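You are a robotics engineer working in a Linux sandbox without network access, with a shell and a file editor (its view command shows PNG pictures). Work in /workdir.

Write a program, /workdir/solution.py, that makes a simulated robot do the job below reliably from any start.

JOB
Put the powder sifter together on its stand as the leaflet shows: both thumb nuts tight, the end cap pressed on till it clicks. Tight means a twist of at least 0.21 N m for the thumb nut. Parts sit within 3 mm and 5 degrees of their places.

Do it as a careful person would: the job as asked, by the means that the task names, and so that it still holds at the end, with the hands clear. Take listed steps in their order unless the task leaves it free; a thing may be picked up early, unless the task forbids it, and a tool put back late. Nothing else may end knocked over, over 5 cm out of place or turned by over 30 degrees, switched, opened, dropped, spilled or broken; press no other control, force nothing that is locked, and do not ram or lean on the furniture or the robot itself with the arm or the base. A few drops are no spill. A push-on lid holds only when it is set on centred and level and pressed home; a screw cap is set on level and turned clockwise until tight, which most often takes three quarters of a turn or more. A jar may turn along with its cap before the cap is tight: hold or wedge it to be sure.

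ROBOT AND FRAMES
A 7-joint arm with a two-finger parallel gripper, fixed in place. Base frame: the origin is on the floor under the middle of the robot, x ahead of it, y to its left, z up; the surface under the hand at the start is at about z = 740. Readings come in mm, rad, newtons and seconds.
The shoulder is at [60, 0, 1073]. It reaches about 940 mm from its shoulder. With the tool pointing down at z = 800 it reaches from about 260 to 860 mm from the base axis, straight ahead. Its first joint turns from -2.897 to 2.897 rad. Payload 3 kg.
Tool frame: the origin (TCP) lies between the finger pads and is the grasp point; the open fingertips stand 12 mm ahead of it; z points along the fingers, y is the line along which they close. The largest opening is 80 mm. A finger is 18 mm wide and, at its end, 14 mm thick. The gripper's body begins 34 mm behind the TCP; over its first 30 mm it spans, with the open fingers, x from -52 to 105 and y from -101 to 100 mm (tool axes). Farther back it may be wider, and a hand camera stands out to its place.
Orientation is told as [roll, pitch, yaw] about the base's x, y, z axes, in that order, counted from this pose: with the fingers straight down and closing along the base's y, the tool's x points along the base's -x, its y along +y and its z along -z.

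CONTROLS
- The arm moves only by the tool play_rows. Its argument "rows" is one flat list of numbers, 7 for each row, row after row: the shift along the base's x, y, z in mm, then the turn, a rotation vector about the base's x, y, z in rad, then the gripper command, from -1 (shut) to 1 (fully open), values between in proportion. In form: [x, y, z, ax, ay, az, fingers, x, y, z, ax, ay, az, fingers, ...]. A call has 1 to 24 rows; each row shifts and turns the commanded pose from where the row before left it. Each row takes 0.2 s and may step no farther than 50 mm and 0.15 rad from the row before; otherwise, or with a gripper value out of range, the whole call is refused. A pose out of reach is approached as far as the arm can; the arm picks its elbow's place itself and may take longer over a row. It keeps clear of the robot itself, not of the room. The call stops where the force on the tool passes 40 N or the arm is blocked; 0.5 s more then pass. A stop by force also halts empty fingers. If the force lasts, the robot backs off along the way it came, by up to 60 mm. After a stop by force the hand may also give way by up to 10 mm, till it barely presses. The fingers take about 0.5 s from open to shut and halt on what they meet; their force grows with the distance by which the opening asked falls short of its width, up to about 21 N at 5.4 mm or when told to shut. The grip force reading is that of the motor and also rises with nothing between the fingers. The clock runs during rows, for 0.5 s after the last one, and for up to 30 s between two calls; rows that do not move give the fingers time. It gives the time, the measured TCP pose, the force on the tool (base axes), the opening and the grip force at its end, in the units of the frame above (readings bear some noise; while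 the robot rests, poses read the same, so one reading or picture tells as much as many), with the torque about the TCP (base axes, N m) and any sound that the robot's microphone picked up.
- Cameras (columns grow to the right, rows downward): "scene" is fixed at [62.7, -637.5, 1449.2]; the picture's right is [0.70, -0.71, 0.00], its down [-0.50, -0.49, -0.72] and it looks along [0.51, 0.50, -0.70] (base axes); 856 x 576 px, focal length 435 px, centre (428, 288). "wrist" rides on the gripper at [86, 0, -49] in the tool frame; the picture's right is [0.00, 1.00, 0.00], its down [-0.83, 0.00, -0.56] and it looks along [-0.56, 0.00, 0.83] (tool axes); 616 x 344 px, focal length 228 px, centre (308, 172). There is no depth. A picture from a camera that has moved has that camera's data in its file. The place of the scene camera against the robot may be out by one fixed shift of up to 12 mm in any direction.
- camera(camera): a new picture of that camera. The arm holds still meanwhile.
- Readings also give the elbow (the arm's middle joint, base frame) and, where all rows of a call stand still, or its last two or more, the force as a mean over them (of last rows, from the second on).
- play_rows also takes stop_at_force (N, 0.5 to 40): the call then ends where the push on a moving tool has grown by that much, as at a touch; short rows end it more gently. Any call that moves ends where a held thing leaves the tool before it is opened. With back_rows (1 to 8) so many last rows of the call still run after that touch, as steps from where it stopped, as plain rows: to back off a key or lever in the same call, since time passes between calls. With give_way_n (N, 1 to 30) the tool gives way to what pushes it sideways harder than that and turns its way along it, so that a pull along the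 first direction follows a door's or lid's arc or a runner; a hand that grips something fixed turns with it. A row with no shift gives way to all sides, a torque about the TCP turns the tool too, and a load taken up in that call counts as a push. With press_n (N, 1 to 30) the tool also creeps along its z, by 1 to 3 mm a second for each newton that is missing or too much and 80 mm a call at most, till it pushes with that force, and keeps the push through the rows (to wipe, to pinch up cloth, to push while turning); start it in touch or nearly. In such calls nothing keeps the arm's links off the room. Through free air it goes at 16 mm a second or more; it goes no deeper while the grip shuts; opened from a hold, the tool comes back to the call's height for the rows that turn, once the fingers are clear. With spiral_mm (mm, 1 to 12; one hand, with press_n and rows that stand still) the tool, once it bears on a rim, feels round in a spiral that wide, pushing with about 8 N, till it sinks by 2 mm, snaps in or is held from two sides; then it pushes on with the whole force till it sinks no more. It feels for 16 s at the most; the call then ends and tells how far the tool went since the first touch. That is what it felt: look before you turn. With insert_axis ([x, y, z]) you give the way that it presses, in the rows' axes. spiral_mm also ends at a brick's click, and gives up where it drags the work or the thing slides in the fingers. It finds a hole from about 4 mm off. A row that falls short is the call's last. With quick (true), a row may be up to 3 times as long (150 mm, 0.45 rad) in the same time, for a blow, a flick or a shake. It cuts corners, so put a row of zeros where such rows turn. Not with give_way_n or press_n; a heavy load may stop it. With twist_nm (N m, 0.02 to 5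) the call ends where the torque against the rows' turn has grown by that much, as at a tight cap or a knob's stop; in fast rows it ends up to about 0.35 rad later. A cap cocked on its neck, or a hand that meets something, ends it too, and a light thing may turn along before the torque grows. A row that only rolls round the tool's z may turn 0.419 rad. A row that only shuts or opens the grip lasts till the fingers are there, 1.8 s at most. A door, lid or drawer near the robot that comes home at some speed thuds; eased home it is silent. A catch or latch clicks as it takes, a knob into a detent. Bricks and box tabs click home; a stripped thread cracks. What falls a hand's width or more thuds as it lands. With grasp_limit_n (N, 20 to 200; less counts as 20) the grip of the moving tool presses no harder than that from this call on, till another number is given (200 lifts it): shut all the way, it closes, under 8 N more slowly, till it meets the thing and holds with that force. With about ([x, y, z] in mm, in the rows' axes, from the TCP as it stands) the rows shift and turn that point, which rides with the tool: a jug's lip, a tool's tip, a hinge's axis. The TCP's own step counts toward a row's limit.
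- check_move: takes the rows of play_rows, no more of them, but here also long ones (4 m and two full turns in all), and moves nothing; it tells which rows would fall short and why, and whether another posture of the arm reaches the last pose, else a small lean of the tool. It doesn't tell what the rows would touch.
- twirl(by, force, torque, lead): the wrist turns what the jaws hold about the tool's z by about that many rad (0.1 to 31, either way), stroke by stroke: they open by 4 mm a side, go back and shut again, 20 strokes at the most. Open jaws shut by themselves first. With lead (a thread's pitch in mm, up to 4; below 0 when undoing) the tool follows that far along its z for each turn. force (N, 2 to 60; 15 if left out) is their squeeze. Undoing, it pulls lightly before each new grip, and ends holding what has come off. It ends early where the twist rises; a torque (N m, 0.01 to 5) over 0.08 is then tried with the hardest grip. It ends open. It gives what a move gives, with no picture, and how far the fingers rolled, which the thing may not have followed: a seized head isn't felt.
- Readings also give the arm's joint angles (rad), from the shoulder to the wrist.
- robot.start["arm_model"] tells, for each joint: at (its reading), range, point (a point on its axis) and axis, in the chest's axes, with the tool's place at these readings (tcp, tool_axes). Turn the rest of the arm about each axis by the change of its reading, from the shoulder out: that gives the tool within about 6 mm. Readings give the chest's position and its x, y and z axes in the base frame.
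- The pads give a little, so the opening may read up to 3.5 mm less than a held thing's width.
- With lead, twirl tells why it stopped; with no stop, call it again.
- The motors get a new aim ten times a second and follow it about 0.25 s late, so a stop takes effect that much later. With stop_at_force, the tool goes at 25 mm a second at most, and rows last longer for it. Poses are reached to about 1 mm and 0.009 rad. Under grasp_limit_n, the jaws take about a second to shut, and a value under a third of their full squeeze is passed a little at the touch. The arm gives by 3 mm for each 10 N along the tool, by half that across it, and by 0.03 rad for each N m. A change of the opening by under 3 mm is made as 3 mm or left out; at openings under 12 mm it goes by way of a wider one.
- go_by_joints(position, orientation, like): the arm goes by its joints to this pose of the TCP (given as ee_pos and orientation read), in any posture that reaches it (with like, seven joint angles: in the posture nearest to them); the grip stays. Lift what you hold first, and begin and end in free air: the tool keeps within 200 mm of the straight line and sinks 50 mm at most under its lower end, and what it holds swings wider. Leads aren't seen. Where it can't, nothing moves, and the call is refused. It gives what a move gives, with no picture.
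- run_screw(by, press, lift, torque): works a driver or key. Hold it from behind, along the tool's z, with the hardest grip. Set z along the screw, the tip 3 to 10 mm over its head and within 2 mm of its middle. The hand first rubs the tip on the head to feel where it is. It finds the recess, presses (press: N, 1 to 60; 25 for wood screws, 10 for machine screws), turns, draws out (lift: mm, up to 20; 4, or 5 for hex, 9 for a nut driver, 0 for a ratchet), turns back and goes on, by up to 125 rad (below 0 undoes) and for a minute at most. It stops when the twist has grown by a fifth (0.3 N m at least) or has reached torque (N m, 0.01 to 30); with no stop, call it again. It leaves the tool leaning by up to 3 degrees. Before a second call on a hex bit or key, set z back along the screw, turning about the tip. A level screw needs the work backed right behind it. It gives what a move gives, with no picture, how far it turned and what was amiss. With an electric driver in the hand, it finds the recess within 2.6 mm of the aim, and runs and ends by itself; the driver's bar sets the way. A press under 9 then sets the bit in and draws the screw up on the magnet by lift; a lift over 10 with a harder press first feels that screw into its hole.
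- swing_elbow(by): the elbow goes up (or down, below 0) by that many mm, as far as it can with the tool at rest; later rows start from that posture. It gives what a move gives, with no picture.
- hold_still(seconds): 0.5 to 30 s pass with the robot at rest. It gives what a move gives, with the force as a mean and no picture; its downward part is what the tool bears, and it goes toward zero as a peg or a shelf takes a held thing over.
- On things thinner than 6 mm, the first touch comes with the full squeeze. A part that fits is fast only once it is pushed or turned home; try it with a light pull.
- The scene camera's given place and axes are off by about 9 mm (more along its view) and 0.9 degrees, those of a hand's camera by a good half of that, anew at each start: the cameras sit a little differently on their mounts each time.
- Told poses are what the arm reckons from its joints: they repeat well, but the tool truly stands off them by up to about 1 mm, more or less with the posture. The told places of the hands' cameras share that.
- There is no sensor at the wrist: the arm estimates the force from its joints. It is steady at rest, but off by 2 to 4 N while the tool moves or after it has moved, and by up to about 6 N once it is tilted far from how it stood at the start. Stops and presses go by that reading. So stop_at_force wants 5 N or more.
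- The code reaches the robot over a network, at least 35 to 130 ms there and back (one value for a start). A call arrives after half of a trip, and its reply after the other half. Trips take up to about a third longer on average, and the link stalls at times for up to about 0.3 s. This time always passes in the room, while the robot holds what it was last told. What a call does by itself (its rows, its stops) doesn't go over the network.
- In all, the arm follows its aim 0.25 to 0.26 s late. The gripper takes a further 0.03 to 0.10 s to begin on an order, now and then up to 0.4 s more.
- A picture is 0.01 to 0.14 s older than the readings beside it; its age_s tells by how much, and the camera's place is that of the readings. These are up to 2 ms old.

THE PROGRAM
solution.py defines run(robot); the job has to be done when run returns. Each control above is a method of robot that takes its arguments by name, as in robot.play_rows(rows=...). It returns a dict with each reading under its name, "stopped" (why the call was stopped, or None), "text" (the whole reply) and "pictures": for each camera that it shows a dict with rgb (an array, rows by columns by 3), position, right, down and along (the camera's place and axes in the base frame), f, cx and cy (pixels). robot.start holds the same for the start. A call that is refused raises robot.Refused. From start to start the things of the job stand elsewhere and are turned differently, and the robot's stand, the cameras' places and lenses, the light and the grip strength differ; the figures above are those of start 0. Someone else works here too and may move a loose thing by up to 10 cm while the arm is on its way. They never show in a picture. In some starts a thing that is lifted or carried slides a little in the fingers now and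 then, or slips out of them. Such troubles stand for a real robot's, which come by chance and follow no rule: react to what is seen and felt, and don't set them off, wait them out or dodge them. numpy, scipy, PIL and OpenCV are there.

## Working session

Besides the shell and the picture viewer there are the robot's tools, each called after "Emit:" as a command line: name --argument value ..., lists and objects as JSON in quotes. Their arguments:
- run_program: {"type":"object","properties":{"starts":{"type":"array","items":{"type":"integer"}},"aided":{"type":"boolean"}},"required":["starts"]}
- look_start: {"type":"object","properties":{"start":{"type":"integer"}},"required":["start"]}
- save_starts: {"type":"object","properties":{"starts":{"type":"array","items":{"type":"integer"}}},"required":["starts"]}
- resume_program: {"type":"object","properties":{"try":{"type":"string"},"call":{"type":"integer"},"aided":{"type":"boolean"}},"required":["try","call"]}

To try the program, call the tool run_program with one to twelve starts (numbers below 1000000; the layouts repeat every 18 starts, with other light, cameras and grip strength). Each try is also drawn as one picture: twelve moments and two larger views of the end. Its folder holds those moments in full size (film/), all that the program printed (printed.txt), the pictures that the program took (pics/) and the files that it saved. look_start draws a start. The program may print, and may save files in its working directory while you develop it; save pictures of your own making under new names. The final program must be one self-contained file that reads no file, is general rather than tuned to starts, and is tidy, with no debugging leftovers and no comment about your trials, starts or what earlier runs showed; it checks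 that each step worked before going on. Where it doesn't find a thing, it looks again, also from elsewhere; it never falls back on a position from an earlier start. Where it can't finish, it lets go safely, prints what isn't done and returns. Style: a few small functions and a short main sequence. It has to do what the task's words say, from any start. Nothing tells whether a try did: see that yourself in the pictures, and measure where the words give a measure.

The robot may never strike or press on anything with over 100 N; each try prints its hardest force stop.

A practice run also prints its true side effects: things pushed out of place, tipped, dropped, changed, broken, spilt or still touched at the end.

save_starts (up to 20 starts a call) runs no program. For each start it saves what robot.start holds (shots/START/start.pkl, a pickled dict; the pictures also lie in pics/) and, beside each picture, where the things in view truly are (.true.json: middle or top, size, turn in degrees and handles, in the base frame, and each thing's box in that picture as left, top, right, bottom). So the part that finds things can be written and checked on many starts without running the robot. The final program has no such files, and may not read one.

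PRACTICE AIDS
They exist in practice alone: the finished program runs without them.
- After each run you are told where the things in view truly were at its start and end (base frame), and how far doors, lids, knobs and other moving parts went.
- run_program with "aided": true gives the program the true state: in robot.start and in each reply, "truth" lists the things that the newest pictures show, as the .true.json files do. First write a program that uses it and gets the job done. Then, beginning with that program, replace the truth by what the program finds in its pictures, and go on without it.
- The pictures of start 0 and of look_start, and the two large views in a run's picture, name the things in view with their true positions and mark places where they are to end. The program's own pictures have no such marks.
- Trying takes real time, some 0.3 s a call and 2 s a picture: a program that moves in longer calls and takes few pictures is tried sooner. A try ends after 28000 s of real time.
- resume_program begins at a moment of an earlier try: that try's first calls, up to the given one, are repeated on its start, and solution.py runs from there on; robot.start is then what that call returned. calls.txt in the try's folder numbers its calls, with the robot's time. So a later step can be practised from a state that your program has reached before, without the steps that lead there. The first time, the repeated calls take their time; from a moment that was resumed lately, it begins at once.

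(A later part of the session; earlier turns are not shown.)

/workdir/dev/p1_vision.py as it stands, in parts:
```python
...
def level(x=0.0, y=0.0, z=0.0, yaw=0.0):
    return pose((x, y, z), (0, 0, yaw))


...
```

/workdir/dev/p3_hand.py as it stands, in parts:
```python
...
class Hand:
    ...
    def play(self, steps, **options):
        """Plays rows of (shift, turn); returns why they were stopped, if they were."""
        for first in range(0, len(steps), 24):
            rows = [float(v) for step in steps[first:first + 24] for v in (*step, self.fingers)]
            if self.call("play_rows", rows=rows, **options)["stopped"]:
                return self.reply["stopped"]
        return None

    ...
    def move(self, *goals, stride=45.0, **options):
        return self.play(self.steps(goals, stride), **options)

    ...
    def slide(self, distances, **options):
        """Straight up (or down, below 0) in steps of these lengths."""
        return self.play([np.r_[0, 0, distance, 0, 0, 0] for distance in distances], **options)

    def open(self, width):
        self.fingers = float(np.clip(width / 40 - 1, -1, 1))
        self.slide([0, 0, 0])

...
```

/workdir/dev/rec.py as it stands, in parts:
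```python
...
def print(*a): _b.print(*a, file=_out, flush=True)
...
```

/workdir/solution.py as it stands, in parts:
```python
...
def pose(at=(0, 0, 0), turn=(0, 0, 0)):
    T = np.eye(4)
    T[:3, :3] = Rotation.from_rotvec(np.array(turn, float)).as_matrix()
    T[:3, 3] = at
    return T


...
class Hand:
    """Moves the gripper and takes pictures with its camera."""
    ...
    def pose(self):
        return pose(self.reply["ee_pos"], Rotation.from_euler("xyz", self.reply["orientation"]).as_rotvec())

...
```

```bash
cd /workdir && cat dev/p4_calib.py dev/p5_job.py dev/rec.py dev/load.py dev/build.sh dev/draw.py dev/mont.py
```

```text
# ---------------------------------------------------------------- calibration on the stand

def fit_free(view, shape, T, spread, reaches=(3, 2, 1.5, 1, 1)):
    """The pose near T (spread: 3 shifts, 3 turns) that fits the picture, and the share of the edges found."""
    x, share, _ = refine(lambda x: [(view, shape, T @ pose(x[:3], x[3:]))], np.zeros(6), spread, reaches)
    return T @ pose(x[:3], x[3:]), share


def sight_stand(view, guess):
    """Where a camera that is not yet calibrated sees the stand, or None."""
    for _, T in candidates(view, STAND, guess[:3, 3], 70, 1):
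        T = T @ level(yaw=np.pi * (T[:3, 0] @ guess[:3, 0] < 0))
        sight = (T[:3, 3] - view.camera[:3, 3]) / (view.camera[2, 3] - T[2, 3])
        for wide, deep, step in ((12, 20, 2.0), (3, 5, 0.8)):
            places = grid(span(wide, step), span(wide, step), span(deep, 2 * step), span(wide / 160, step / 120))
            places[:, :2] -= np.outer(places[:, 2], T[:2, :2].T @ sight[:2])
            poses = T @ levels(places)
            T = poses[likeness([view], STAND.shape, poses, 0.7 * step).argmax()]
        T, share = fit_free(view, STAND.shape, T, (5, 5, 5, 0.02, 0.02, 0.02))
        if share > 0.45:
            return T
    return None


def solve_mount(sightings, guess):
    """The camera's true place on its mount and the stand's pose, from (view, pose seen) pairs."""
    marks = grid([-90, 90], [-40, 40], [10, 120])
    spread = np.r_[10, 10, 10, 0.015, 0.015, 0.015, 50, 50, 1.0, 0.2]

    def seen(x, view):
        return view.told @ inv(pose(x[:3], x[3:6])) @ inv(view.told) @ guess @ level(*x[6:10])

    def misfit(x):
        return np.r_[np.ravel([carry(seen(x, view), marks) - carry(T, marks) for view, T in sightings]) / 2, x / spread]

    x = least_squares(misfit, np.zeros(10), x_scale=spread, loss="soft_l1").x
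    x = np.r_[x, np.zeros(3 * len(sightings))]
    spread = np.r_[spread, np.full(3 * len(sightings), 0.3)]
    x, share, _ = refine(lambda x: [(view, STAND.shape, pose(x[10 + 3 * i:13 + 3 * i]) @ seen(x, view))
                                    for i, (view, _) in enumerate(sightings)], x, spread, (2, 1.5, 1, 1, 1), 0 * x)
    return pose(x[:3], x[3:6]), guess @ level(*x[6:10]), share


def find_stand(hand):
    """A rough pose of the stand, its x axis to the robot's right."""
    views = [View(picture) for picture in hand.robot.start["pictures"].values()]
    start = hand.pose[:3, 3]
    for swing in (0.0, -0.7, -1.4, 0.7, None):
        found = [f for view in views for f in candidates(view, STAND, (0, 0, TABLE_Z), 900, 1)]
        score, T = max(found, key=lambda f: f[0], default=(0, None))
        if score > 0.5:
            return T @ level(yaw=np.pi * (np.sin(yaw_of(T) - bearing(T[:3, 3])) > 0))
        if swing is not None:
            yaw = bearing(start) + swing
            hand.move(level(SHOULDER[0] + 430 * np.cos(yaw), 430 * np.sin(yaw), 1080, yaw))
            views = [hand.look()]
    raise Trouble("the stand is not to be seen")


def calibrate(hand, guess):
    """Looks at the stand from several sides, sets the camera's mount and returns the stand's pose and the views."""
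    out, sightings = yaw_of(guess) + np.pi / 2, []
    sides_seen = [(0, 290, 38), (-1.1, 300, 56), (0.5, 290, 85), (1.3, 300, 56), (2.8, 300, 56),
                  (2.0, 330, 56), (0.7, 330, 45), (-0.5, 330, 70)]
    for swing, distance, dip in sides_seen:
        hand.move(within_reach(looking_at(guess[:3, 3] + 70 * UP, out + swing, distance, np.radians(dip))))
        view = hand.look()
        seen = sight_stand(view, guess)
        if seen is not None:
            sightings.append((view, seen))
        if len(sightings) >= 5:
            hand.mount, stand, share = solve_mount(sightings, guess)
            print("mount", hand.mount[:3, 3].round(1), (1e3 * turn_of(hand.mount)).round(1), stand[:3, 3].round(1), round(share, 2))
            if share > 0.6:
                return stand
            hand.mount = np.eye(4)
    raise Trouble("the hand camera could not be calibrated on the stand")


# ---------------------------------------------------------------- the leaflet's steps

def step(part, seat, entries, grip, width, opening, on=None, x=0.0):
    """One part's way from the table to its seat.

    seat, x: its place on the stand; entries: the heights above the seat at which it has to enter something;
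    grip: where the TCP holds it; width: how thick it is there; opening: the fingers' opening before the grip;
    on: the part that it is centred on.
    """
    return SimpleNamespace(part=part, seat=level(x, 0, seat), entries=entries, grip=level(*grip),
                           width=width, opening=opening, on=on)


STEPS = [
    step(CUP, 12, (6,), (0, 0, 50), 55, 76),
    step(CRADLE, 105, (87, 59.5), (0, 41.8, 14), 10.4, 30),
    step(HOPPER, 88, (13.5,), (0, 42, 64), 2, 24, on=CRADLE),
    step(DISC, 120, (40,), (0, 0, 30), 8, 26, on=HOPPER),
    step(PADDLE, 125, (33,), (0, 0, 51.5), 10, 28, on=DISC),
    step(BAR, 164.5, (32.5, 27.5, 24, 12), (0, 0, 14), 24, 44),
    step(NUT, 176.5, (15.5,), (0, 0, 16), 29, 48, x=-POST_X),
    step(NUT, 176.5, (15.5,), (0, 0, 16), 29, 48, x=POST_X),
    step(CRANK, 177, (20, 11.5), (12, 0, 14), 22, 42, on=PADDLE),
    step(CAP, 189, (8,), (0, 0, 14), 18, 38, on=PADDLE),
]


def symmetries(part):
    """The turns about z that leave the part as it was."""
    return [level(yaw=yaw) for yaw in np.arange(0, 2 * np.pi - 0.01, part.period or np.pi / 18)]


def grips(job):
    """The hand's poses, in the part's frame, in which it can hold the part."""
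    turns = np.arange(36) * np.pi / 18 if job.part is PADDLE else (0, np.pi)
    return [turn @ job.grip @ level(yaw=yaw) for turn in symmetries(job.part) for yaw in turns]


# ---------------------------------------------------------------- what lies where

def thing(part, T):
    return SimpleNamespace(part=part, pose=T)


class Bench:
    """What is known of the stand, the parts on it and the things around it."""

    def __init__(self, hand):
        self.hand, self.stand = hand, calibrate(hand, find_stand(hand))
        self.loose, self.built, self.clutter = [], [], np.zeros((0, 3))

    def things(self):
        return [thing(STAND, self.stand), *self.built, *self.loose]

    def obstacles(self, but=None):
        return np.vstack([self.clutter] + [carry(t.pose, t.part.cloud) for t in self.things() if t is not but])

    def look(self, *held):
        return self.hand.look([(t.part.shape, t.pose) for t in [thing(STAND, self.stand), *self.built, *held]])

    def travel(self, goal, below=12.0):
        """To goal, over the top of everything; below: how far the fingers or the load reach under the TCP."""
        start, points = self.hand.pose, self.obstacles()
        a, b = start[:2, 3], goal[:2, 3]
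        share = np.clip((points[:, :2] - a) @ (b - a) / max(norm(b - a) ** 2, 1), 0, 1)
        near = norm(points[:, :2] - a - np.outer(share, b - a), axis=1) < 160
        height = max(points[near, 2].max(initial=TABLE_Z + 90) + 25 + below, goal[2, 3])
        way = [within_reach(raised(T, max(height - T[2, 3], 0))) for T in (start, goal)]
        if self.hand.move(*way, goal, stride=40):
            raise Trouble("the arm was stopped on its way")

    def survey(self, wanted):
        """Looks over the table for the wanted parts."""
        views, out = [], yaw_of(self.stand) + np.pi / 2
        for x in (-290, 0, 290):
            self.travel(within_reach(looking_at(carry(self.stand, (x, 20, 0)), out, 400, np.radians(72))))
            views.append(self.look())
        found = [(score, thing(part, T)) for part in {p.name: p for p in wanted}.values() for view in views
                 for score, T in search(view, part, self.stand[:3, 3], 620)]
        self.loose = []
        for score, new in sorted(found, key=lambda f: -f[0]):
            missing = sum(part is new.part for part in wanted) - sum(t.part is new.part for t in self.loose)
            if score > 0.25 and missing and self.vacant(new):
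                self.loose.append(new)
                print("  found", new.part.name, new.pose[:2, 3].round(), round(score, 2))

    def vacant(self, new, but=None):
        """Whether no other known thing lies in that place."""
        points = carry(new.pose, np.vstack([p for colour, p in new.part.patches if colour != "table"]))[:, :2]
        for other in self.things():
            if other is not but:
                theirs = carry(other.pose, np.vstack([p for colour, p in other.part.patches if colour != "table"]))
                if np.mean(norm(points[:, None] - theirs[:, :2], axis=2).min(1) < 12) > 0.25:
                    return False
        return True


# ---------------------------------------------------------------- picking up

def seating(bench, job, held, seat):
    """The best hand pose to seat a part that lies at held in the hand, with a mark for it."""
    points = bench.obstacles()
    points = points[(norm(points[:, :2] - seat[:2, 3], axis=1) < 200) & (points[:, 2] > bench.stand[2, 3] + 20)]
    options = [seat @ turn @ inv(held) for turn in symmetries(job.part)]
    posts = points[norm(points[:, :2] - seat[:2, 3], axis=1) > 60]
    marks = [min(clearance(T, job.width + 8, posts), 18) - 2 * abs(twist_of(T) - 0.5) - 99 * (not reachable(T))
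             for T in options]
    return options[np.argmax(marks)], max(marks)


def choose_grip(bench, job, item):
    """The hand's pose for gripping the item: upright if that is in reach, and well clear of its neighbours."""
    points = bench.obstacles(but=item)
    points = points[norm(points[:, :2] - item.pose[:2, 3], axis=1) < 260]
    points = np.vstack([points, [[0, 0, 0]]])
    out = bearing(item.pose[:3, 3])
    best = (-np.inf, None)
    for grip in grips(job):
        T = item.pose @ grip
        for lean in np.radians([0, 4, 8, 12, 16, 20, 25, 30]):
            leant = pose(T[:3, 3] + 9 * lean * UP, lean * np.array([np.sin(out), -np.cos(out), 0])) @ pose(-T[:3, 3]) @ T
            if reachable(leant):
                mark = min(clearance(leant, job.opening, points), 20) - 1.5 * abs(twist_of(leant) - 0.5)
                mark -= 30 * lean + 200 * abs(leant[2, 1])
                if job.part.period == 2 * np.pi:
                    mark -= 8 * (seating(bench, job, inv(grip), bench.stand @ job.seat)[1] < -50)
                best = max(best, (mark, leant), key=lambda b: b[0])
                break
    if best[1] is None:
        raise Trouble(f"the {job.part.name} is out of reach")
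    return best[1]


def approach(bench, job, item):
    """Brings the open fingers just over the item; returns the gripping pose, or None if the item is not there."""
    hand, part = bench.hand, job.part
    hand.fingers = job.opening / 40 - 1
    over = part.height - job.grip[2, 3] + 12
    for _ in range(4):
        grip = choose_grip(bench, job, item)
        bench.travel(within_reach(raised(grip, over + 75)))
        far = bench.look()
        found = [T for score, T in search(far, part, np.r_[item.pose[:2, 3], bench.stand[2, 3]], 130)
                 if score > 0.4 and bench.vacant(thing(part, T), but=item)]
        if not found:
            return None
        T = min(found, key=lambda T: norm(T[:2, 3] - item.pose[:2, 3]))
        T = T @ level(yaw=-wrap(yaw_of(T) - yaw_of(item.pose), 2 * np.pi) + wrap(yaw_of(T) - yaw_of(item.pose), part.period or 1e-9))
        grip, shift, item.pose = T @ inv(item.pose) @ grip, norm(T[:2, 3] - item.pose[:2, 3]), T
        if shift > 12:
            continue
        hand.move(within_reach(raised(grip, over + 10)), stride=25)
        near = bench.look()
        T, share = fit_level([far, near], part, T, reach=3, rise=0.7)
        alone = fit_level([near], part, T, reach=2)[1]
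        print("  approach", (T[:3, 3] - item.pose[:3, 3]).round(1), T[:3, 3].round(1), round(share, 2), round(alone, 2), "twist", round(twist_of(grip), 2), "lean", round(lean_of(grip), 2))
        if alone > 0.45:
            grip, item.pose = T @ inv(item.pose) @ grip, T
            return grip
    return None


def fit_held(view, part, held, spread):
    """How the part lies in the hand, from a picture and a guess; also the share of its edges that was found."""
    def placed(x):
        return view.hand @ pose(x[:3], x[3:]) @ held

    x, share, scatter = refine(lambda x: [(view, part.shape, placed(x))], np.zeros(6), spread)
    print("  held", x[:3].round(1), np.degrees(x[3:]).round(1), round(share, 2), scatter[:3].round(2), np.degrees(scatter[3:]).round(2), "w", view.width if hasattr(view, "width") else "")
    return inv(view.hand) @ placed(x), share


def pick(bench, job):
    """Takes the part off the table and returns how it lies in the hand."""
    hand, part = bench.hand, job.part
    item = next(t for t in bench.loose if t.part is part)
    grip = approach(bench, job, item)
    if grip is None:
        raise Trouble("lost")
    hand.settle(raised(grip, hand.pose[2, 3] - grip[2, 3]), tries=3)
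    drop = hand.pose[2, 3] - grip[2, 3]
    print("  down", hand.slide([-drop / 8] * 8, stop_at_force=10), (inv(grip) @ hand.pose)[:3, 3].round(1))
    hand.open(0)
    held = inv(hand.pose) @ item.pose
    held = pose((0, (inv(grip) @ hand.pose)[1, 3], 0)) @ held
    print("  width", hand.width, hand.force)
    fit_held(bench.look(), part, held, (1.5, 1, 0.3, 0.02, 0.02, 0.03))
    hand.slide([5, 10, 10, 10])
    bench.loose.remove(item)
    print("  width", hand.width, hand.force)
    return fit_held(bench.look(), part, held, (1, 1, 0.5, 0.04, 0.04, 0.03))[0]


# ---------------------------------------------------------------- seating

def place(bench, job, held):
    hand, part = bench.hand, job.part
    base = next((t for t in bench.built if t.part is job.on), None)
    seat = bench.stand @ job.seat
    if base:
        seat[:2, 3] = base.pose[:2, 3]
    goal, mark = seating(bench, job, held, seat)
    seat = goal @ held
    bench.travel(raised(goal, job.entries[0] + 12), below=-held[2, 3] + 5)
    view = bench.look(thing(part, hand.pose @ held))
    held, share = fit_held(view, part, held, (1, 1, 0.5, 0.04, 0.04, 0.03))
    x, share, sc = refine(lambda x: [(view, t.part.shape, pose(x) @ t.pose) for t in [thing(STAND, bench.stand), *bench.built]], np.zeros(3), (1, 1, 1))
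    print("  drift", x.round(1), round(share, 2), sc.round(2), "mark", round(mark, 1), "twist", round(twist_of(goal), 2))
    seat = pose(x) @ seat
    if base:
        T, share = fit_level([view], base.part, pose(x) @ base.pose, reach=2, rise=0.2)
        print("  base", (T[:3, 3] - base.pose[:3, 3] - x).round(1), round(share, 2), np.degrees(wrap(yaw_of(T) - yaw_of(base.pose))).round(1))
        seat[:2, 3] = T[:2, 3]
    goal = seat @ inv(held)
    hand.settle(raised(goal, job.entries[0] + 4))
    print("  off", (hand.pose @ held - seat)[:3, 3].round(1))
    height, steps = (hand.pose @ held - seat)[2, 3], []
    while height > -3:
        steps.append(-1.0 if any(-2.5 < height - e < 3 for e in (*job.entries, 0)) else -2.5)
        height += steps[-1]
    why = hand.slide(steps, stop_at_force=6)
    left = (hand.pose @ held - seat)[:3, 3]
    print("  seated", why, left.round(1), hand.force, hand.reply["text"].split("\n")[0][:80])
    view = bench.look()
    fit_held(view, part, held, (1, 1, 1, 0.04, 0.04, 0.03))
    if left[2] > 2.5 or part is NUT:
        raise Trouble("stuck")
    hand.open(job.width + 10)
    hand.slide([5, 10, 15])
    T, share = fit_level([bench.look()], part, seat, reach=3, rise=0.7)
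    print("  rests", (inv(bench.stand) @ T)[:3, 3].round(1), round(share, 2))
    bench.built.append(thing(part, pose(-x) @ T))


def run(robot):
    bench = Bench(Hand(robot))
    bench.survey([job.part for job in STEPS])
    for job in STEPS:
        print(job.part.name, len(robot.log))
        place(bench, job, pick(bench, job))


# ---- dev recorder
import pickle as _pk, traceback as _tb, builtins as _b
REPLAY = None
_out = open('log.txt', 'w')
def print(*a): _b.print(*a, file=_out, flush=True)
class _Rec:
    def __init__(s, robot):
        s._r = robot; s.Refused = robot.Refused
        s.old = _pk.load(open('/workdir/runs/' + REPLAY[0] + '/rec.pkl', 'rb'))[:REPLAY[1] + 1] if REPLAY else []
        s.start = s.old[0][2] if REPLAY else robot.start; s.log = [('start', {}, s.start)]
    def __getattr__(s, name):
        def f(**kw):
            if len(s.log) < len(s.old):
                assert s.old[len(s.log)][0] == name, (len(s.log), name)
                r = s.old[len(s.log)][2]
            else: r = getattr(s._r, name)(**kw)
            s.log.append((name, kw, r)); return r
        return f
_run = run
def run(robot):
    rec = _Rec(robot)
    try: _run(rec)
    except Exception: print(_tb.format_exc())
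    finally: _pk.dump(rec.log, open('rec.pkl', 'wb'))
import sys,pickle,json,glob,time; sys.path.insert(0,'/workdir/dev')
exec(''.join(open(f).read() for f in sorted(glob.glob('/workdir/dev/p[0-9]_*.py'))))
from draw import overlay,mont
np.set_printoptions(linewidth=200,suppress=True)
def views(run):
    L=pickle.load(open(run+'/rec.pkl','rb')); V=[]; last=L[0][2]
    for i,(n,kw,r) in enumerate(L):
        if 'ee_pos' in r: last=r
        if n=='camera' and kw['camera']=='wrist':
            v=View(r['pictures']['wrist']); v.hand=pose(last['ee_pos'],Rotation.from_euler('xyz',last['orientation']).as_rotvec()); v.width=last['gripper_width']
            v.screens=[(finger_shape(v.width),v.hand)]; v.call=i; v.truth=r.get('truth'); V.append(v)
    return L,V
KINDS={k.name:k for k in (CUP,CRADLE,HOPPER,DISC,PADDLE,BAR,NUT,CRANK,CAP)}
#!/bin/bash
cd /workdir; cat dev/p[0-9]_*.py "$@" > solution.py
import sys; sys.path.insert(0,'dev')
from p1_vision import *
from mont import mont
def overlay(view,items,size=460,half=None,centre=None):
    U=[];G=[]
    for shape,T in items:
        p,n=view.edges(shape,T); uv=view.pixels(carry(inv(view.camera)@T,p)); o,s=view.match(uv,n,1); U.append(uv); G.append((abs(o)<.8)&(s>.25))
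    U=np.vstack(U);G=np.concatenate(G)
    if len(U)==0: U=np.array([[0,0],[616,344.]]);G=[0,0]
    c=(U.min(0)+U.max(0))/2 if centre is None else np.array(centre); h=half or max((U.max(0)-U.min(0)).max()/2+8,25); k=size/2/h
    M=np.array([[-k,0,size/2+k*(c[0]-.5)-.5],[0,-k,size/2+k*(c[1]-.5)-.5]])
    im=cv2.warpAffine(view.rgb,M,(size,size),flags=cv2.INTER_CUBIC)
    im=np.clip((im/255.)**.8*265,0,255).astype(np.uint8)
    for u,g in zip(U,G):
        q=size/2-k*(u-c)-.5
        cv2.circle(im,tuple((q*16).astype(int).tolist()),16,(0,255,255) if g else (255,0,255),-1,cv2.LINE_AA,4)
    return im
import sys,pickle,numpy as np,cv2
def mont(ims,cols,scale=1,out='/tmp/m.jpg'):
    ims=[cv2.resize(i,None,fx=scale,fy=scale,interpolation=cv2.INTER_CUBIC) if scale!=1 else i for i in ims]
    h=max(i.shape[0] for i in ims); w=max(i.shape[1] for i in ims)
    rows=(len(ims)+cols-1)//cols
    M=np.zeros((h*rows,w*cols,3),np.uint8)
    for k,i in enumerate(ims): M[k//cols*h:k//cols*h+i.shape[0],k%cols*w:k%cols*w+i.shape[1]]=i
    cv2.imwrite(out,M[...,::-1],[cv2.IMWRITE_JPEG_QUALITY,93])
if __name__=='__main__':
    L=pickle.load(open(sys.argv[1]+'/log.pkl','rb'))
    idx=eval(sys.argv[2]); 
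    mont([np.ascontiguousarray(L[i]['pic']['rgb'][::-1,::-1]) for i in idx],int(sys.argv[3]),float(sys.argv[4]))
```

```bash
cd /workdir && tail -15 runs/008_start17/calls.txt | cut -c1-200; ls runs/008_start17; cat > dev/x_twirl.py <<'EOF'

def run(robot):
    hand = Hand(robot)
    print(hand.pose[:3,3], hand.width)
    for k in range(5):
        r = robot.twirl(by=12.5, force=15, torque=0.3, lead=1.25)
        print({k:v for k,v in r.items() if k not in ('pictures','text')})
        print(r['text'])
        robot.camera(camera='wrist')
        if r['stopped'] or 'twist' in r['text'].split('\n')[0]: break
EOF
dev/build.sh dev/x_twirl.py dev/rec.py; grep -c . solution.py
```

```text
152 215.2 s camera
153 216.1 s play_rows
154 216.9 s play_rows
155 217.7 s play_rows
156 219.9 s play_rows
157 221.3 s play_rows
158 221.4 s camera
159 222.8 s play_rows
160 222.9 s camera
161 226.3 s play_rows
162 226.4 s camera
163 227.5 s play_rows
164 228.2 s play_rows
165 230.7 s play_rows
166 230.8 s camera
calls.txt
film
film.png
log.txt
pics
printed.txt
rec.pkl
solution.py
761
```

Emit:
resume_program --try "008_start17" --call 165

```text
start 17: the program ran to its end; ended at 390 s after 8 calls; force stops 0; side effects: none; picture: runs/009_start17/film.png
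truly, at the start (base frame, mm): catch cup middle [383.0, 299.0, 770.0], turned 8.0 degrees; hopper cradle middle [587.0, 322.0, 746.0], turned 138.0 degrees; sifter hopper middle [442.0, 537.0, 776.0], turned 62.0 degrees; sieve disc middle [374.0, -10.0, 759.0], turned -161.0 degrees; sifter paddle middle [378.0, -180.0, 788.0], turned -108.0 degrees; bridge bar middle [589.0, -13.0, 746.0], turned 100.0 degrees; sifter crank middle [500.0, -250.0, 759.0], turned -122.0 degrees; thumb nut middle [471.0, -5.0, 748.0], turned -163.0 degrees; thumb nut middle [408.0, 373.0, 748.0], turned -166.0 degrees; end cap middle [717.0, -10.0, 748.0], turned 141.0 degrees
truly, at the end (base frame, mm): catch cup middle [480.0, 170.0, 782.0], turned -43.0 degrees; hopper cradle middle [480.0, 169.0, 851.0], turned 90.0 degrees; sifter hopper middle [480.0, 169.0, 864.0], turned 71.0 degrees; sieve disc middle [480.0, 168.0, 880.0], turned -141.0 degrees; sifter paddle middle [480.0, 169.0, 902.0], turned -90.0 degrees; bridge bar middle [480.0, 169.0, 911.0], turned 90.0 degrees; thumb nut middle [480.0, 250.0, 925.0], turned 153.0 degrees; thumb nut middle [408.0, 373.0, 748.0], turned -166.0 degrees; leaflet middle [847.0, 253.0, 873.0], turned -95.0 degrees
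```

```bash
cd /workdir && cat runs/009_start17/log.txt | cut -c1-1200; cat runs/009_start17/calls.txt | tail
```

```text
[479.3 248.6 940.6] 27.5
{'stopped': None, 'clock': 278.6, 'ee_pos': [479.3, 248.9, 938.4], 'orientation': [-0.024, -0.017, 1.093], 'ft_force': [-0.2, 0.4, 0.1], 'mean force': [-0.37, 0.38, 0.0], 'wrist_torque': [-0.13, -0.14, 0.07], 'gripper_width': 42.7, 'grip_force': 0.1, 'joint angles': [0.358, 0.014, 0.18, 2.442, -0.023, 0.658, -0.536], 'elbow': [135.0, 44.0, 1388.0], 'chest position': [-0.1, 0.1, 1072.9], 'chest axes': [[1.0, 0.0, 0.0], [0.0, 1.0, 0.0], [0.0, 0.0, 1.0]], 'fingers rolled': 12.497, 'strokes': 6}
clock: 278.6
ee_pos: [479.3, 248.9, 938.4]
orientation: [-0.024, -0.017, 1.093]
ft_force: [-0.2, 0.4, 0.1]
mean force: [-0.37, 0.38, 0.0]
wrist_torque: [-0.13, -0.14, 0.07]
gripper_width: 42.7
grip_force: 0.1
joint angles: [0.358, 0.014, 0.18, 2.442, -0.023, 0.658, -0.536]
elbow: [135.0, 44.0, 1388.0]
chest position: [-0.1, 0.1, 1072.9]
chest axes: [[1.0, 0.0, 0.0], [0.0, 1.0, 0.0], [0.0, 0.0, 1.0]]
fingers rolled: 12.497
strokes: 6
{'stopped': None, 'clock': 327.7, 'ee_pos': [479.8, 249.7, 936.4], 'orientation': [-0.024, -0.016, 1.164], 'ft_force': [0.6, -0.2, -1.0], 'mean force': [0.72, -0.33, -1.17], 'wrist_torque': [-0.03, -0.08, -0.08], 'gripper_width': 42.7, 'grip_force': 0.1, 'joint angles': [0.29, 0.021, 0.248, 2.44, -0.024, 0.653, -0.607], 'elbow': [137.0, 44.0, 1387.2], 'chest position': [-0.1, 0.1, 1072.9], 'chest axes': [[1.0, 0.0, 0.0], [0.0, 1.0, 0.0], [0.0, 0.0, 1.0]], 'fingers rolled': 12.497, 'strokes': 6}
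clock: 327.7
ee_pos: [479.8, 249.7, 936.4]
orientation: [-0.024, -0.016, 1.164]
ft_force: [0.6, -0.2, -1.0]
mean force: [0.72, -0.33, -1.17]
wrist_torque: [-0.03, -0.08, -0.08]
gripper_width: 42.7
grip_force: 0.1
joint angles: [0.29, 0.021, 0.248, 2.44, -0.024, 0.653, -0.607]
elbow: [137.0, 44.0, 1387.2]
chest position: [-0.1, 0.1, 1072.9]
chest axes: [[1.0, 0.0, 0.0], [0.0, 1.0, 0.0], [0.0, 0.0, 1.0]]
fingers rolled: 12.497
strokes: 6
{'stopped': None, 'clock': 377.0, 'ee_pos': [479.8, 249.3, 933.9], 'orientation': [-0.026, -0.016, 1.218], 'ft_force': [0.3, 0.5, -1.9], 'mean force': [0.21, 0.34, -1.86], 'wrist_torque': [-0.22, 0.04, 0.05], 'gripper_width': 42.7, 'grip_force': 0.1, 'joint angles': [0.265, 0.026, 0.272, 2.443, -0.03, 0.646, -0.658], 'elbow': [139.2, 43.9, 1387.0], 'chest position': [-0.1, 0.1, 1072.9], 'chest axes': [[1.0, 0.0, 0.0], [0.0, 1.0, 0.0], [0.0, 0.0, 1.0]], 'fingers rolled': 12.497, 'strokes': 6}
clock: 377.0
ee_pos: [479.8, 249.3, 933.9]
orientation: [-0.026, -0.016, 1.218]
ft_force: [0.3, 0.5, -1.9]
mean force: [0.21, 0.34, -1.86]
wrist_torque: [-0.22, 0.04, 0.05]
gripper_width: 42.7
grip_force: 0.1
joint angles: [0.265, 0.026, 0.272, 2.443, -0.03, 0.646, -0.658]
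elbow: [139.2, 43.9, 1387.0]
chest position: [-0.1, 0.1, 1072.9]
chest axes: [[1.0, 0.0, 0.0], [0.0, 1.0, 0.0], [0.0, 0.0, 1.0]]
fingers rolled: 12.497
strokes: 6
{'stopped': 'the twist at the wrist rose to the torque asked for', 'clock': 390.1, 'ee_pos': [479.9, 249.7, 933.7], 'orientation': [-0.021, -0.01, 1.346], 'ft_force': [0.0, -0.2, -0.4], 'mean force': [0.15, -0.08, -0.26], 'wrist_torque': [0.02, -0.15, 0.03], 'gripper_width': 42.7, 'grip_force': 0.0, 'joint angles': [0.262, 0.028, 0.276, 2.438, -0.024, 0.653, -0.789], 'elbow': [140.1, 44.9, 1387.0], 'chest position': [-0.1, 0.1, 1072.9], 'chest axes': [[1.0, 0.0, 0.0], [0.0, 1.0, 0.0], [0.0, 0.0, 1.0]], 'fingers rolled': 0.716, 'strokes': 2}
clock: 390.1
ee_pos: [479.9, 249.7, 933.7]
orientation: [-0.021, -0.01, 1.346]
ft_force: [0.0, -0.2, -0.4]
mean force: [0.15, -0.08, -0.26]
wrist_torque: [0.02, -0.15, 0.03]
gripper_width: 42.7
grip_force: 0.0
joint angles: [0.262, 0.028, 0.276, 2.438, -0.024, 0.653, -0.789]
elbow: [140.1, 44.9, 1387.0]
chest position: [-0.1, 0.1, 1072.9]
chest axes: [[1.0, 0.0, 0.0], [0.0, 1.0, 0.0], [0.0, 0.0, 1.0]]
fingers rolled: 0.716
strokes: 2
stopped: the twist at the wrist rose to the torque asked for
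164 228.2 s play_rows
165 230.7 s play_rows
166 278.6 s twirl
167 278.7 s camera
168 327.7 s twirl
169 327.8 s camera
170 377.0 s twirl
171 377.1 s camera
172 390.1 s twirl
173 390.2 s camera
```

```bash
cd /workdir; cat > dev/x_twirl.py <<'EOF'

def run(robot):
    hand = Hand(robot)
    for tq in (0.3, 0.3, 0.4, 0.4, 0.55, 0.8):
        r = robot.twirl(by=1.5, force=15, torque=tq, lead=1.25)
        print(tq, {k:v for k,v in r.items() if k not in ('pictures','text','joint angles','elbow','chest position','chest axes')})
        robot.camera(camera='wrist')
EOF
dev/build.sh dev/x_twirl.py dev/rec.py
```

```text
(no output)
```

Emit:
resume_program --try "009_start17" --call 173

```text
start 17: the program ran to its end; ended at 493 s after 12 calls; force stops 0; side effects: none; picture: runs/010_start17/film.png
truly, at the start (base frame, mm): catch cup middle [383.0, 299.0, 770.0], turned 8.0 degrees; hopper cradle middle [587.0, 322.0, 746.0], turned 138.0 degrees; sifter hopper middle [442.0, 537.0, 776.0], turned 62.0 degrees; sieve disc middle [374.0, -10.0, 759.0], turned -161.0 degrees; sifter paddle middle [378.0, -180.0, 788.0], turned -108.0 degrees; bridge bar middle [589.0, -13.0, 746.0], turned 100.0 degrees; sifter crank middle [500.0, -250.0, 759.0], turned -122.0 degrees; thumb nut middle [471.0, -5.0, 748.0], turned -163.0 degrees; thumb nut middle [408.0, 373.0, 748.0], turned -166.0 degrees; end cap middle [717.0, -10.0, 748.0], turned 141.0 degrees
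truly, at the end (base frame, mm): catch cup middle [480.0, 170.0, 782.0], turned -43.0 degrees; hopper cradle middle [480.0, 169.0, 851.0], turned 90.0 degrees; sifter hopper middle [480.0, 169.0, 864.0], turned 71.0 degrees; sieve disc middle [480.0, 168.0, 880.0], turned -141.0 degrees; sifter paddle middle [480.0, 169.0, 902.0], turned -90.0 degrees; bridge bar middle [480.0, 169.0, 911.0], turned 90.0 degrees; sifter crank middle [500.0, -250.0, 759.0], turned -122.0 degrees; thumb nut middle [480.0, 250.0, 925.0], turned 149.0 degrees; thumb nut middle [408.0, 373.0, 748.0], turned -166.0 degrees; leaflet middle [847.0, 253.0, 873.0], turned -95.0 degrees
```

```bash
cd /workdir; cat runs/010_start17/log.txt | cut -c1-700; cat runs/010_start17/printed.txt
```

```text
0.3 {'stopped': None, 'clock': 405.4, 'ee_pos': [479.1, 249.4, 933.8], 'orientation': [0.012, -0.024, -0.14], 'ft_force': [0.8, -1.9, 1.1], 'mean force': [0.88, -2.05, 1.07], 'wrist_torque': [0.26, 0.02, -0.07], 'gripper_width': 42.9, 'grip_force': 0.1, 'fingers rolled': 1.501, 'strokes': 3}
0.3 {'stopped': None, 'clock': 427.6, 'ee_pos': [479.6, 249.5, 933.6], 'orientation': [0.012, -0.026, -0.574], 'ft_force': [0.5, 0.9, -0.5], 'mean force': [0.46, 0.84, -0.58], 'wrist_torque': [-0.05, 0.09, 0.01], 'gripper_width': 43.5, 'grip_force': 0.1, 'fingers rolled': 1.501, 'strokes': 3}
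0.4 {'stopped': None, 'clock': 441.4, 'ee_pos': [479.5, 249.7, 933.4], 'orientation': [0.022, -0.007, -1.025], 'ft_force': [-0.6, -1.7, -0.8], 'mean force': [-0.46, -1.66, -0.79], 'wrist_torque': [0.08, -0.11, 0.13], 'gripper_width': 44.6, 'grip_force': 0.1, 'fingers rolled': 1.501, 'strokes': 2}
0.4 {'stopped': None, 'clock': 460.9, 'ee_pos': [479.4, 249.5, 933.2], 'orientation': [0.007, -0.023, -0.431], 'ft_force': [0.0, -1.7, 0.3], 'mean force': [0.19, -1.82, 0.19], 'wrist_torque': [0.16, -0.03, -0.19], 'gripper_width': 44.3, 'grip_force': 0.0, 'fingers rolled': 1.501, 'strokes': 2}
0.55 {'stopped': None, 'clock': 474.1, 'ee_pos': [479.3, 249.9, 933.1], 'orientation': [0.014, -0.007, -0.887], 'ft_force': [0.3, -1.5, 0.8], 'mean force': [0.31, -1.38, 0.73], 'wrist_torque': [0.02, -0.04, 0.05], 'gripper_width': 44.0, 'grip_force': 0.0, 'fingers rolled': 1.501, 'strokes': 2}
0.8 {'stopped': None, 'clock': 493.4, 'ee_pos': [480.4, 249.3, 932.7], 'orientation': [-0.002, -0.004, -0.283], 'ft_force': [-0.5, -0.9, -1.8], 'mean force': [-0.7, -0.98, -1.84], 'wrist_torque': [0.03, -0.03, 0.12], 'gripper_width': 43.7, 'grip_force': 0.0, 'fingers rolled': 1.501, 'strokes': 2}
```

```bash
cd /workdir && cat > dev/x_twirl.py <<'EOF'

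def run(robot):
    hand = Hand(robot)
    def show(tag):
        r = hand.reply
        print(tag, r['clock'], r['ee_pos'], r['orientation'], 'F', r['ft_force'], 'T', r['wrist_torque'], 'w', r['gripper_width'], r['grip_force'], r['stopped'], [k for k in r if 'sound' in k])
    hand.fingers = 0.05
    hand.move(level(479.8, 249.6, 933.5, 1.3)); show('start')
    for rep in range(2):
        hand.open(0); show('shut')
        hand.slide([0,0]); show('shut')
        for k in range(16):
            hand.play([np.r_[0,0,0,0,0,-0.06]]); show('turn')
        hand.slide([0,0,0]); show('rest')
        hand.open(42); show('open')
        hand.slide([0,0,0]); show('rest')
        robot.camera(camera='wrist')
    hand.open(0); show('shut')
    hand.play([np.r_[0,0,0,0,0,0.02]]*2); show('back')
    hand.play([np.r_[0,0,0,0,0,-0.02]]*15, twist_nm=0.22); show('tw')
    print(hand.reply['text'])
    hand.open(42); show('open')
EOF
dev/build.sh dev/x_twirl.py dev/rec.py
```

```text
(no output)
```

Emit:
resume_program --try "009_start17" --call 171

```text
start 17: the program ran to its end; ended at 424 s after 49 calls; force stops 0; side effects: none; picture: runs/011_start17/film.png
truly, at the start (base frame, mm): catch cup middle [383.0, 299.0, 770.0], turned 8.0 degrees; hopper cradle middle [587.0, 322.0, 746.0], turned 138.0 degrees; sifter hopper middle [442.0, 537.0, 776.0], turned 62.0 degrees; sieve disc middle [374.0, -10.0, 759.0], turned -161.0 degrees; sifter paddle middle [378.0, -180.0, 788.0], turned -108.0 degrees; bridge bar middle [589.0, -13.0, 746.0], turned 100.0 degrees; sifter crank middle [500.0, -250.0, 759.0], turned -122.0 degrees; thumb nut middle [471.0, -5.0, 748.0], turned -163.0 degrees; thumb nut middle [408.0, 373.0, 748.0], turned -166.0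 degrees; end cap middle [717.0, -10.0, 748.0], turned 141.0 degrees
truly, at the end (base frame, mm): catch cup middle [480.0, 170.0, 782.0], turned -43.0 degrees; hopper cradle middle [480.0, 169.0, 851.0], turned 90.0 degrees; sifter hopper middle [480.0, 169.0, 864.0], turned 71.0 degrees; sieve disc middle [480.0, 168.0, 880.0], turned -141.0 degrees; sifter paddle middle [480.0, 169.0, 902.0], turned -90.0 degrees; bridge bar middle [480.0, 169.0, 911.0], turned 90.0 degrees; sifter crank middle [500.0, -250.0, 759.0], turned -122.0 degrees; thumb nut middle [480.0, 250.0, 925.0], turned 149.0 degrees; thumb nut middle [408.0, 373.0, 748.0], turned -166.0 degrees; leaflet middle [847.0, 253.0, 873.0], turned -95.0 degrees
```

```bash
cd /workdir; cat runs/011_start17/log.txt | cut -c1-250; cat runs/011_start17/printed.txt
```

```text
start 377.9 [480.0, 249.7, 933.4] [-0.004, 0.0, 1.306] F [1.1, -1.2, -1.4] T [0.11, 0.19, -0.04] w 42.7 0.1 None []
shut 379.3 [479.9, 249.7, 933.5] [-0.002, 0.0, 1.306] F [-0.5, -1.3, -0.6] T [0.06, 0.14, -0.05] w 27.8 23.1 None []
shut 380.3 [479.9, 249.7, 933.5] [-0.002, 0.0, 1.306] F [0.6, -0.9, -1.4] T [0.16, 0.16, -0.07] w 27.8 22.9 None []
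turn 381.1 [479.9, 249.7, 933.5] [-0.004, 0.0, 1.241] F [1.5, 0.6, -0.7] T [-0.05, 0.32, -0.12] w 27.8 23.1 None []
turn 381.9 [479.9, 249.7, 933.5] [-0.003, 0.0, 1.178] F [0.9, 0.8, -1.3] T [-0.1, 0.12, -0.14] w 27.8 22.8 None []
turn 382.7 [479.9, 249.7, 933.5] [-0.004, 0.0, 1.121] F [-0.4, 0.5, -1.2] T [-0.04, 0.06, -0.07] w 27.8 22.8 None []
turn 383.5 [479.9, 249.6, 933.5] [-0.002, 0.0, 1.065] F [-1.2, 0.2, -1.4] T [-0.1, -0.08, 0.06] w 27.8 22.9 None []
turn 384.3 [479.9, 249.6, 933.5] [-0.002, 0.0, 1.005] F [-1.4, -0.5, -0.2] T [-0.02, -0.18, 0.01] w 27.8 22.4 None []
turn 385.1 [479.9, 249.6, 933.5] [-0.002, 0.002, 0.941] F [-1.5, 0.6, -0.9] T [-0.01, -0.26, 0.07] w 27.8 23.3 None []
turn 385.9 [480.0, 249.6, 933.5] [-0.002, 0.002, 0.878] F [0.6, -1.8, -0.4] T [0.2, -0.06, -0.02] w 27.8 22.8 None []
turn 386.6 [480.0, 249.6, 933.5] [-0.002, 0.002, 0.824] F [-0.2, -1.6, 1.2] T [0.24, -0.13, -0.01] w 27.8 22.8 None []
turn 387.4 [480.0, 249.6, 933.4] [-0.002, 0.002, 0.761] F [0.6, 0.5, 0.3] T [0.08, 0.04, -0.08] w 27.5 23.0 None []
turn 388.2 [480.0, 249.6, 933.4] [-0.002, 0.002, 0.701] F [-0.4, 0.0, 0.0] T [0.06, -0.06, -0.06] w 27.5 23.3 None []
turn 389.0 [480.0, 249.6, 933.4] [-0.002, 0.002, 0.642] F [0.8, -1.0, -1.2] T [0.05, 0.03, -0.01] w 27.5 23.3 None []
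turn 389.8 [480.0, 249.6, 933.4] [-0.004, 0.0, 0.583] F [1.7, -1.4, 1.0] T [0.01, 0.08, 0.0] w 27.5 22.8 None []
turn 390.6 [480.0, 249.6, 933.4] [-0.003, 0.002, 0.522] F [0.5, -1.0, -0.8] T [0.05, 0.09, 0.14] w 27.5 22.6 None []
turn 391.4 [480.0, 249.6, 933.4] [-0.004, 0.0, 0.464] F [-0.6, -0.6, -0.2] T [0.15, -0.02, 0.16] w 27.5 23.2 None []
turn 392.2 [480.1, 249.6, 933.4] [-0.002, 0.0, 0.408] F [1.1, -1.2, -1.6] T [0.04, 0.0, 0.22] w 27.5 23.7 None []
turn 393.0 [480.2, 249.6, 933.4] [-0.002, 0.0, 0.351] F [-1.0, 0.0, -1.3] T [0.08, -0.12, 0.34] w 27.5 23.2 None []
rest 394.2 [480.2, 249.6, 933.4] [-0.002, 0.0, 0.345] F [-1.6, -0.2, -0.6] T [-0.01, -0.11, 0.19] w 27.5 23.3 None []
open 395.6 [480.2, 249.6, 933.4] [-0.002, 0.0, 0.337] F [-1.1, 0.1, -1.3] T [0.06, -0.17, 0.08] w 41.6 0.1 None []
rest 396.8 [480.2, 249.6, 933.4] [-0.002, 0.0, 0.337] F [-1.1, 0.1, -1.3] T [0.08, -0.17, 0.07] w 41.6 0.1 None []
shut 398.3 [480.2, 249.6, 933.4] [-0.002, 0.0, 0.337] F [-2.2, -0.5, 0.0] T [-0.05, -0.17, 0.1] w 27.5 23.0 None []
shut 399.3 [480.2, 249.6, 933.4] [-0.002, 0.0, 0.337] F [-1.5, -1.0, -0.6] T [0.08, -0.26, 0.08] w 27.5 22.3 None []
turn 400.1 [480.2, 249.6, 933.4] [-0.002, 0.0, 0.288] F [-0.2, -0.6, -0.9] T [0.03, -0.08, 0.39] w 27.5 22.9 None []
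turn 400.9 [480.3, 249.6, 933.4] [-0.002, 0.0, 0.235] F [0.8, -2.4, -2.2] T [0.12, 0.19, 0.49] w 27.5 23.5 None []
turn 401.7 [480.4, 249.6, 933.4] [-0.002, 0.0, 0.173] F [0.8, -2.1, -1.1] T [0.21, 0.05, 0.26] w 27.8 22.9 None []
turn 402.5 [480.0, 249.5, 933.4] [-0.002, -0.002, 0.107] F [1.3, -2.6, 1.3] T [0.23, 0.07, 0.2] w 28.1 23.2 None []
turn 403.3 [480.0, 249.5, 933.4] [-0.001, -0.002, 0.047] F [0.3, -0.6, 0.5] T [-0.06, -0.04, 0.09] w 28.4 23.3 None []
turn 404.1 [480.0, 249.5, 933.4] [-0.001, -0.002, -0.014] F [0.4, -1.5, 0.5] T [0.33, -0.01, 0.08] w 28.4 22.6 None []
turn 404.9 [480.0, 249.5, 933.4] [-0.002, -0.002, -0.075] F [1.3, -0.5, 0.5] T [0.17, 0.09, 0.09] w 28.4 23.3 None []
turn 405.6 [480.0, 249.5, 933.4] [-0.002, -0.001, -0.143] F [0.0, -1.3, 0.4] T [0.16, -0.07, 0.09] w 28.1 22.8 None []
turn 406.4 [480.0, 249.5, 933.4] [-0.002, -0.002, -0.195] F [-0.8, -1.1, -0.5] T [0.26, -0.11, 0.12] w 27.8 22.9 None []
turn 407.2 [480.0, 249.5, 933.4] [-0.002, -0.003, -0.253] F [0.3, -0.6, -0.6] T [0.11, 0.03, 0.2] w 27.8 22.9 None []
turn 408.1 [480.1, 249.4, 933.4] [-0.002, -0.003, -0.309] F [0.4, 0.0, -0.5] T [0.0, 0.03, 0.36] w 27.8 23.3 None []
turn 408.9 [480.2, 249.3, 933.3] [0.002, -0.004, -0.373] F [4.3, -0.8, -0.3] T [0.02, 0.07, 0.16] w 28.1 23.0 None []
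turn 409.9 [480.3, 249.3, 933.3] [0.0, 0.002, -0.433] F [2.6, -4.0, -0.3] T [0.1, -0.05, 0.26] w 28.1 23.2 None []
turn 410.7 [479.9, 249.5, 933.3] [-0.002, 0.002, -0.494] F [-0.8, -2.0, 0.3] T [-0.09, -0.02, 0.22] w 28.4 23.3 None []
turn 411.6 [479.9, 249.5, 933.3] [-0.002, 0.0, -0.555] F [0.5, 0.0, -0.2] T [-0.1, -0.07, 0.05] w 28.4 22.7 None []
turn 412.4 [479.9, 249.5, 933.3] [-0.002, 0.0, -0.614] F [-0.5, -0.1, -2.9] T [-0.03, -0.03, 0.09] w 28.4 23.4 None []
rest 413.6 [479.9, 249.5, 933.3] [-0.002, 0.0, -0.62] F [-0.7, -0.1, -3.0] T [0.14, -0.13, -0.09] w 28.1 23.2 None []
open 415.0 [479.9, 249.5, 933.3] [-0.002, 0.0, -0.62] F [-0.5, 0.0, -3.0] T [-0.03, -0.05, -0.07] w 42.1 0.0 None []
rest 416.2 [479.9, 249.5, 933.3] [-0.002, 0.0, -0.62] F [-0.4, 0.2, -2.9] T [-0.04, -0.04, -0.06] w 42.1 0.1 None []
shut 417.7 [479.9, 249.5, 933.3] [-0.002, 0.0, -0.62] F [-1.0, -0.9, -2.9] T [0.12, -0.14, -0.15] w 28.1 23.2 None []
back 418.7 [479.9, 249.5, 933.3] [-0.002, 0.0, -0.592] F [-0.5, -2.0, -2.7] T [0.04, -0.06, -0.28] w 28.4 23.0 None []
tw 422.2 [479.9, 249.5, 933.2] [-0.001, 0.002, -0.777] F [3.7, 0.8, -0.3] T [0.16, 0.25, -0.23] w 27.5 21.4 stopped in row 11: the torque grew by the amount asked; the commanded pose is now the measured one []
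clock: 422.2
ee_pos: [479.9, 249.5, 933.2]
orientation: [-0.001, 0.002, -0.777]
ft_force: [3.7, 0.8, -0.3]
wrist_torque: [0.16, 0.25, -0.23]
gripper_width: 27.5
grip_force: 21.4
joint angles: [0.305, 0.038, 0.23, 2.421, -0.014, 0.686, 1.321]
elbow: [142.1, 46.1, 1386.2]
joints allow a turn about the tool's z of: [0.698, -4.887]
chest position: [-0.1, 0.1, 1072.9]
chest axes: [[1.0, 0.0, 0.0], [0.0, 1.0, 0.0], [0.0, 0.0, 1.0]]
stopped in row 11: the torque grew by the amount asked; the commanded pose is now the measured one
open 423.6 [479.9, 249.4, 933.2] [-0.002, 0.002, -0.766] F [1.6, -0.5, -0.6] T [-0.01, 0.13, -0.08] w 41.6 0.0 None []
```

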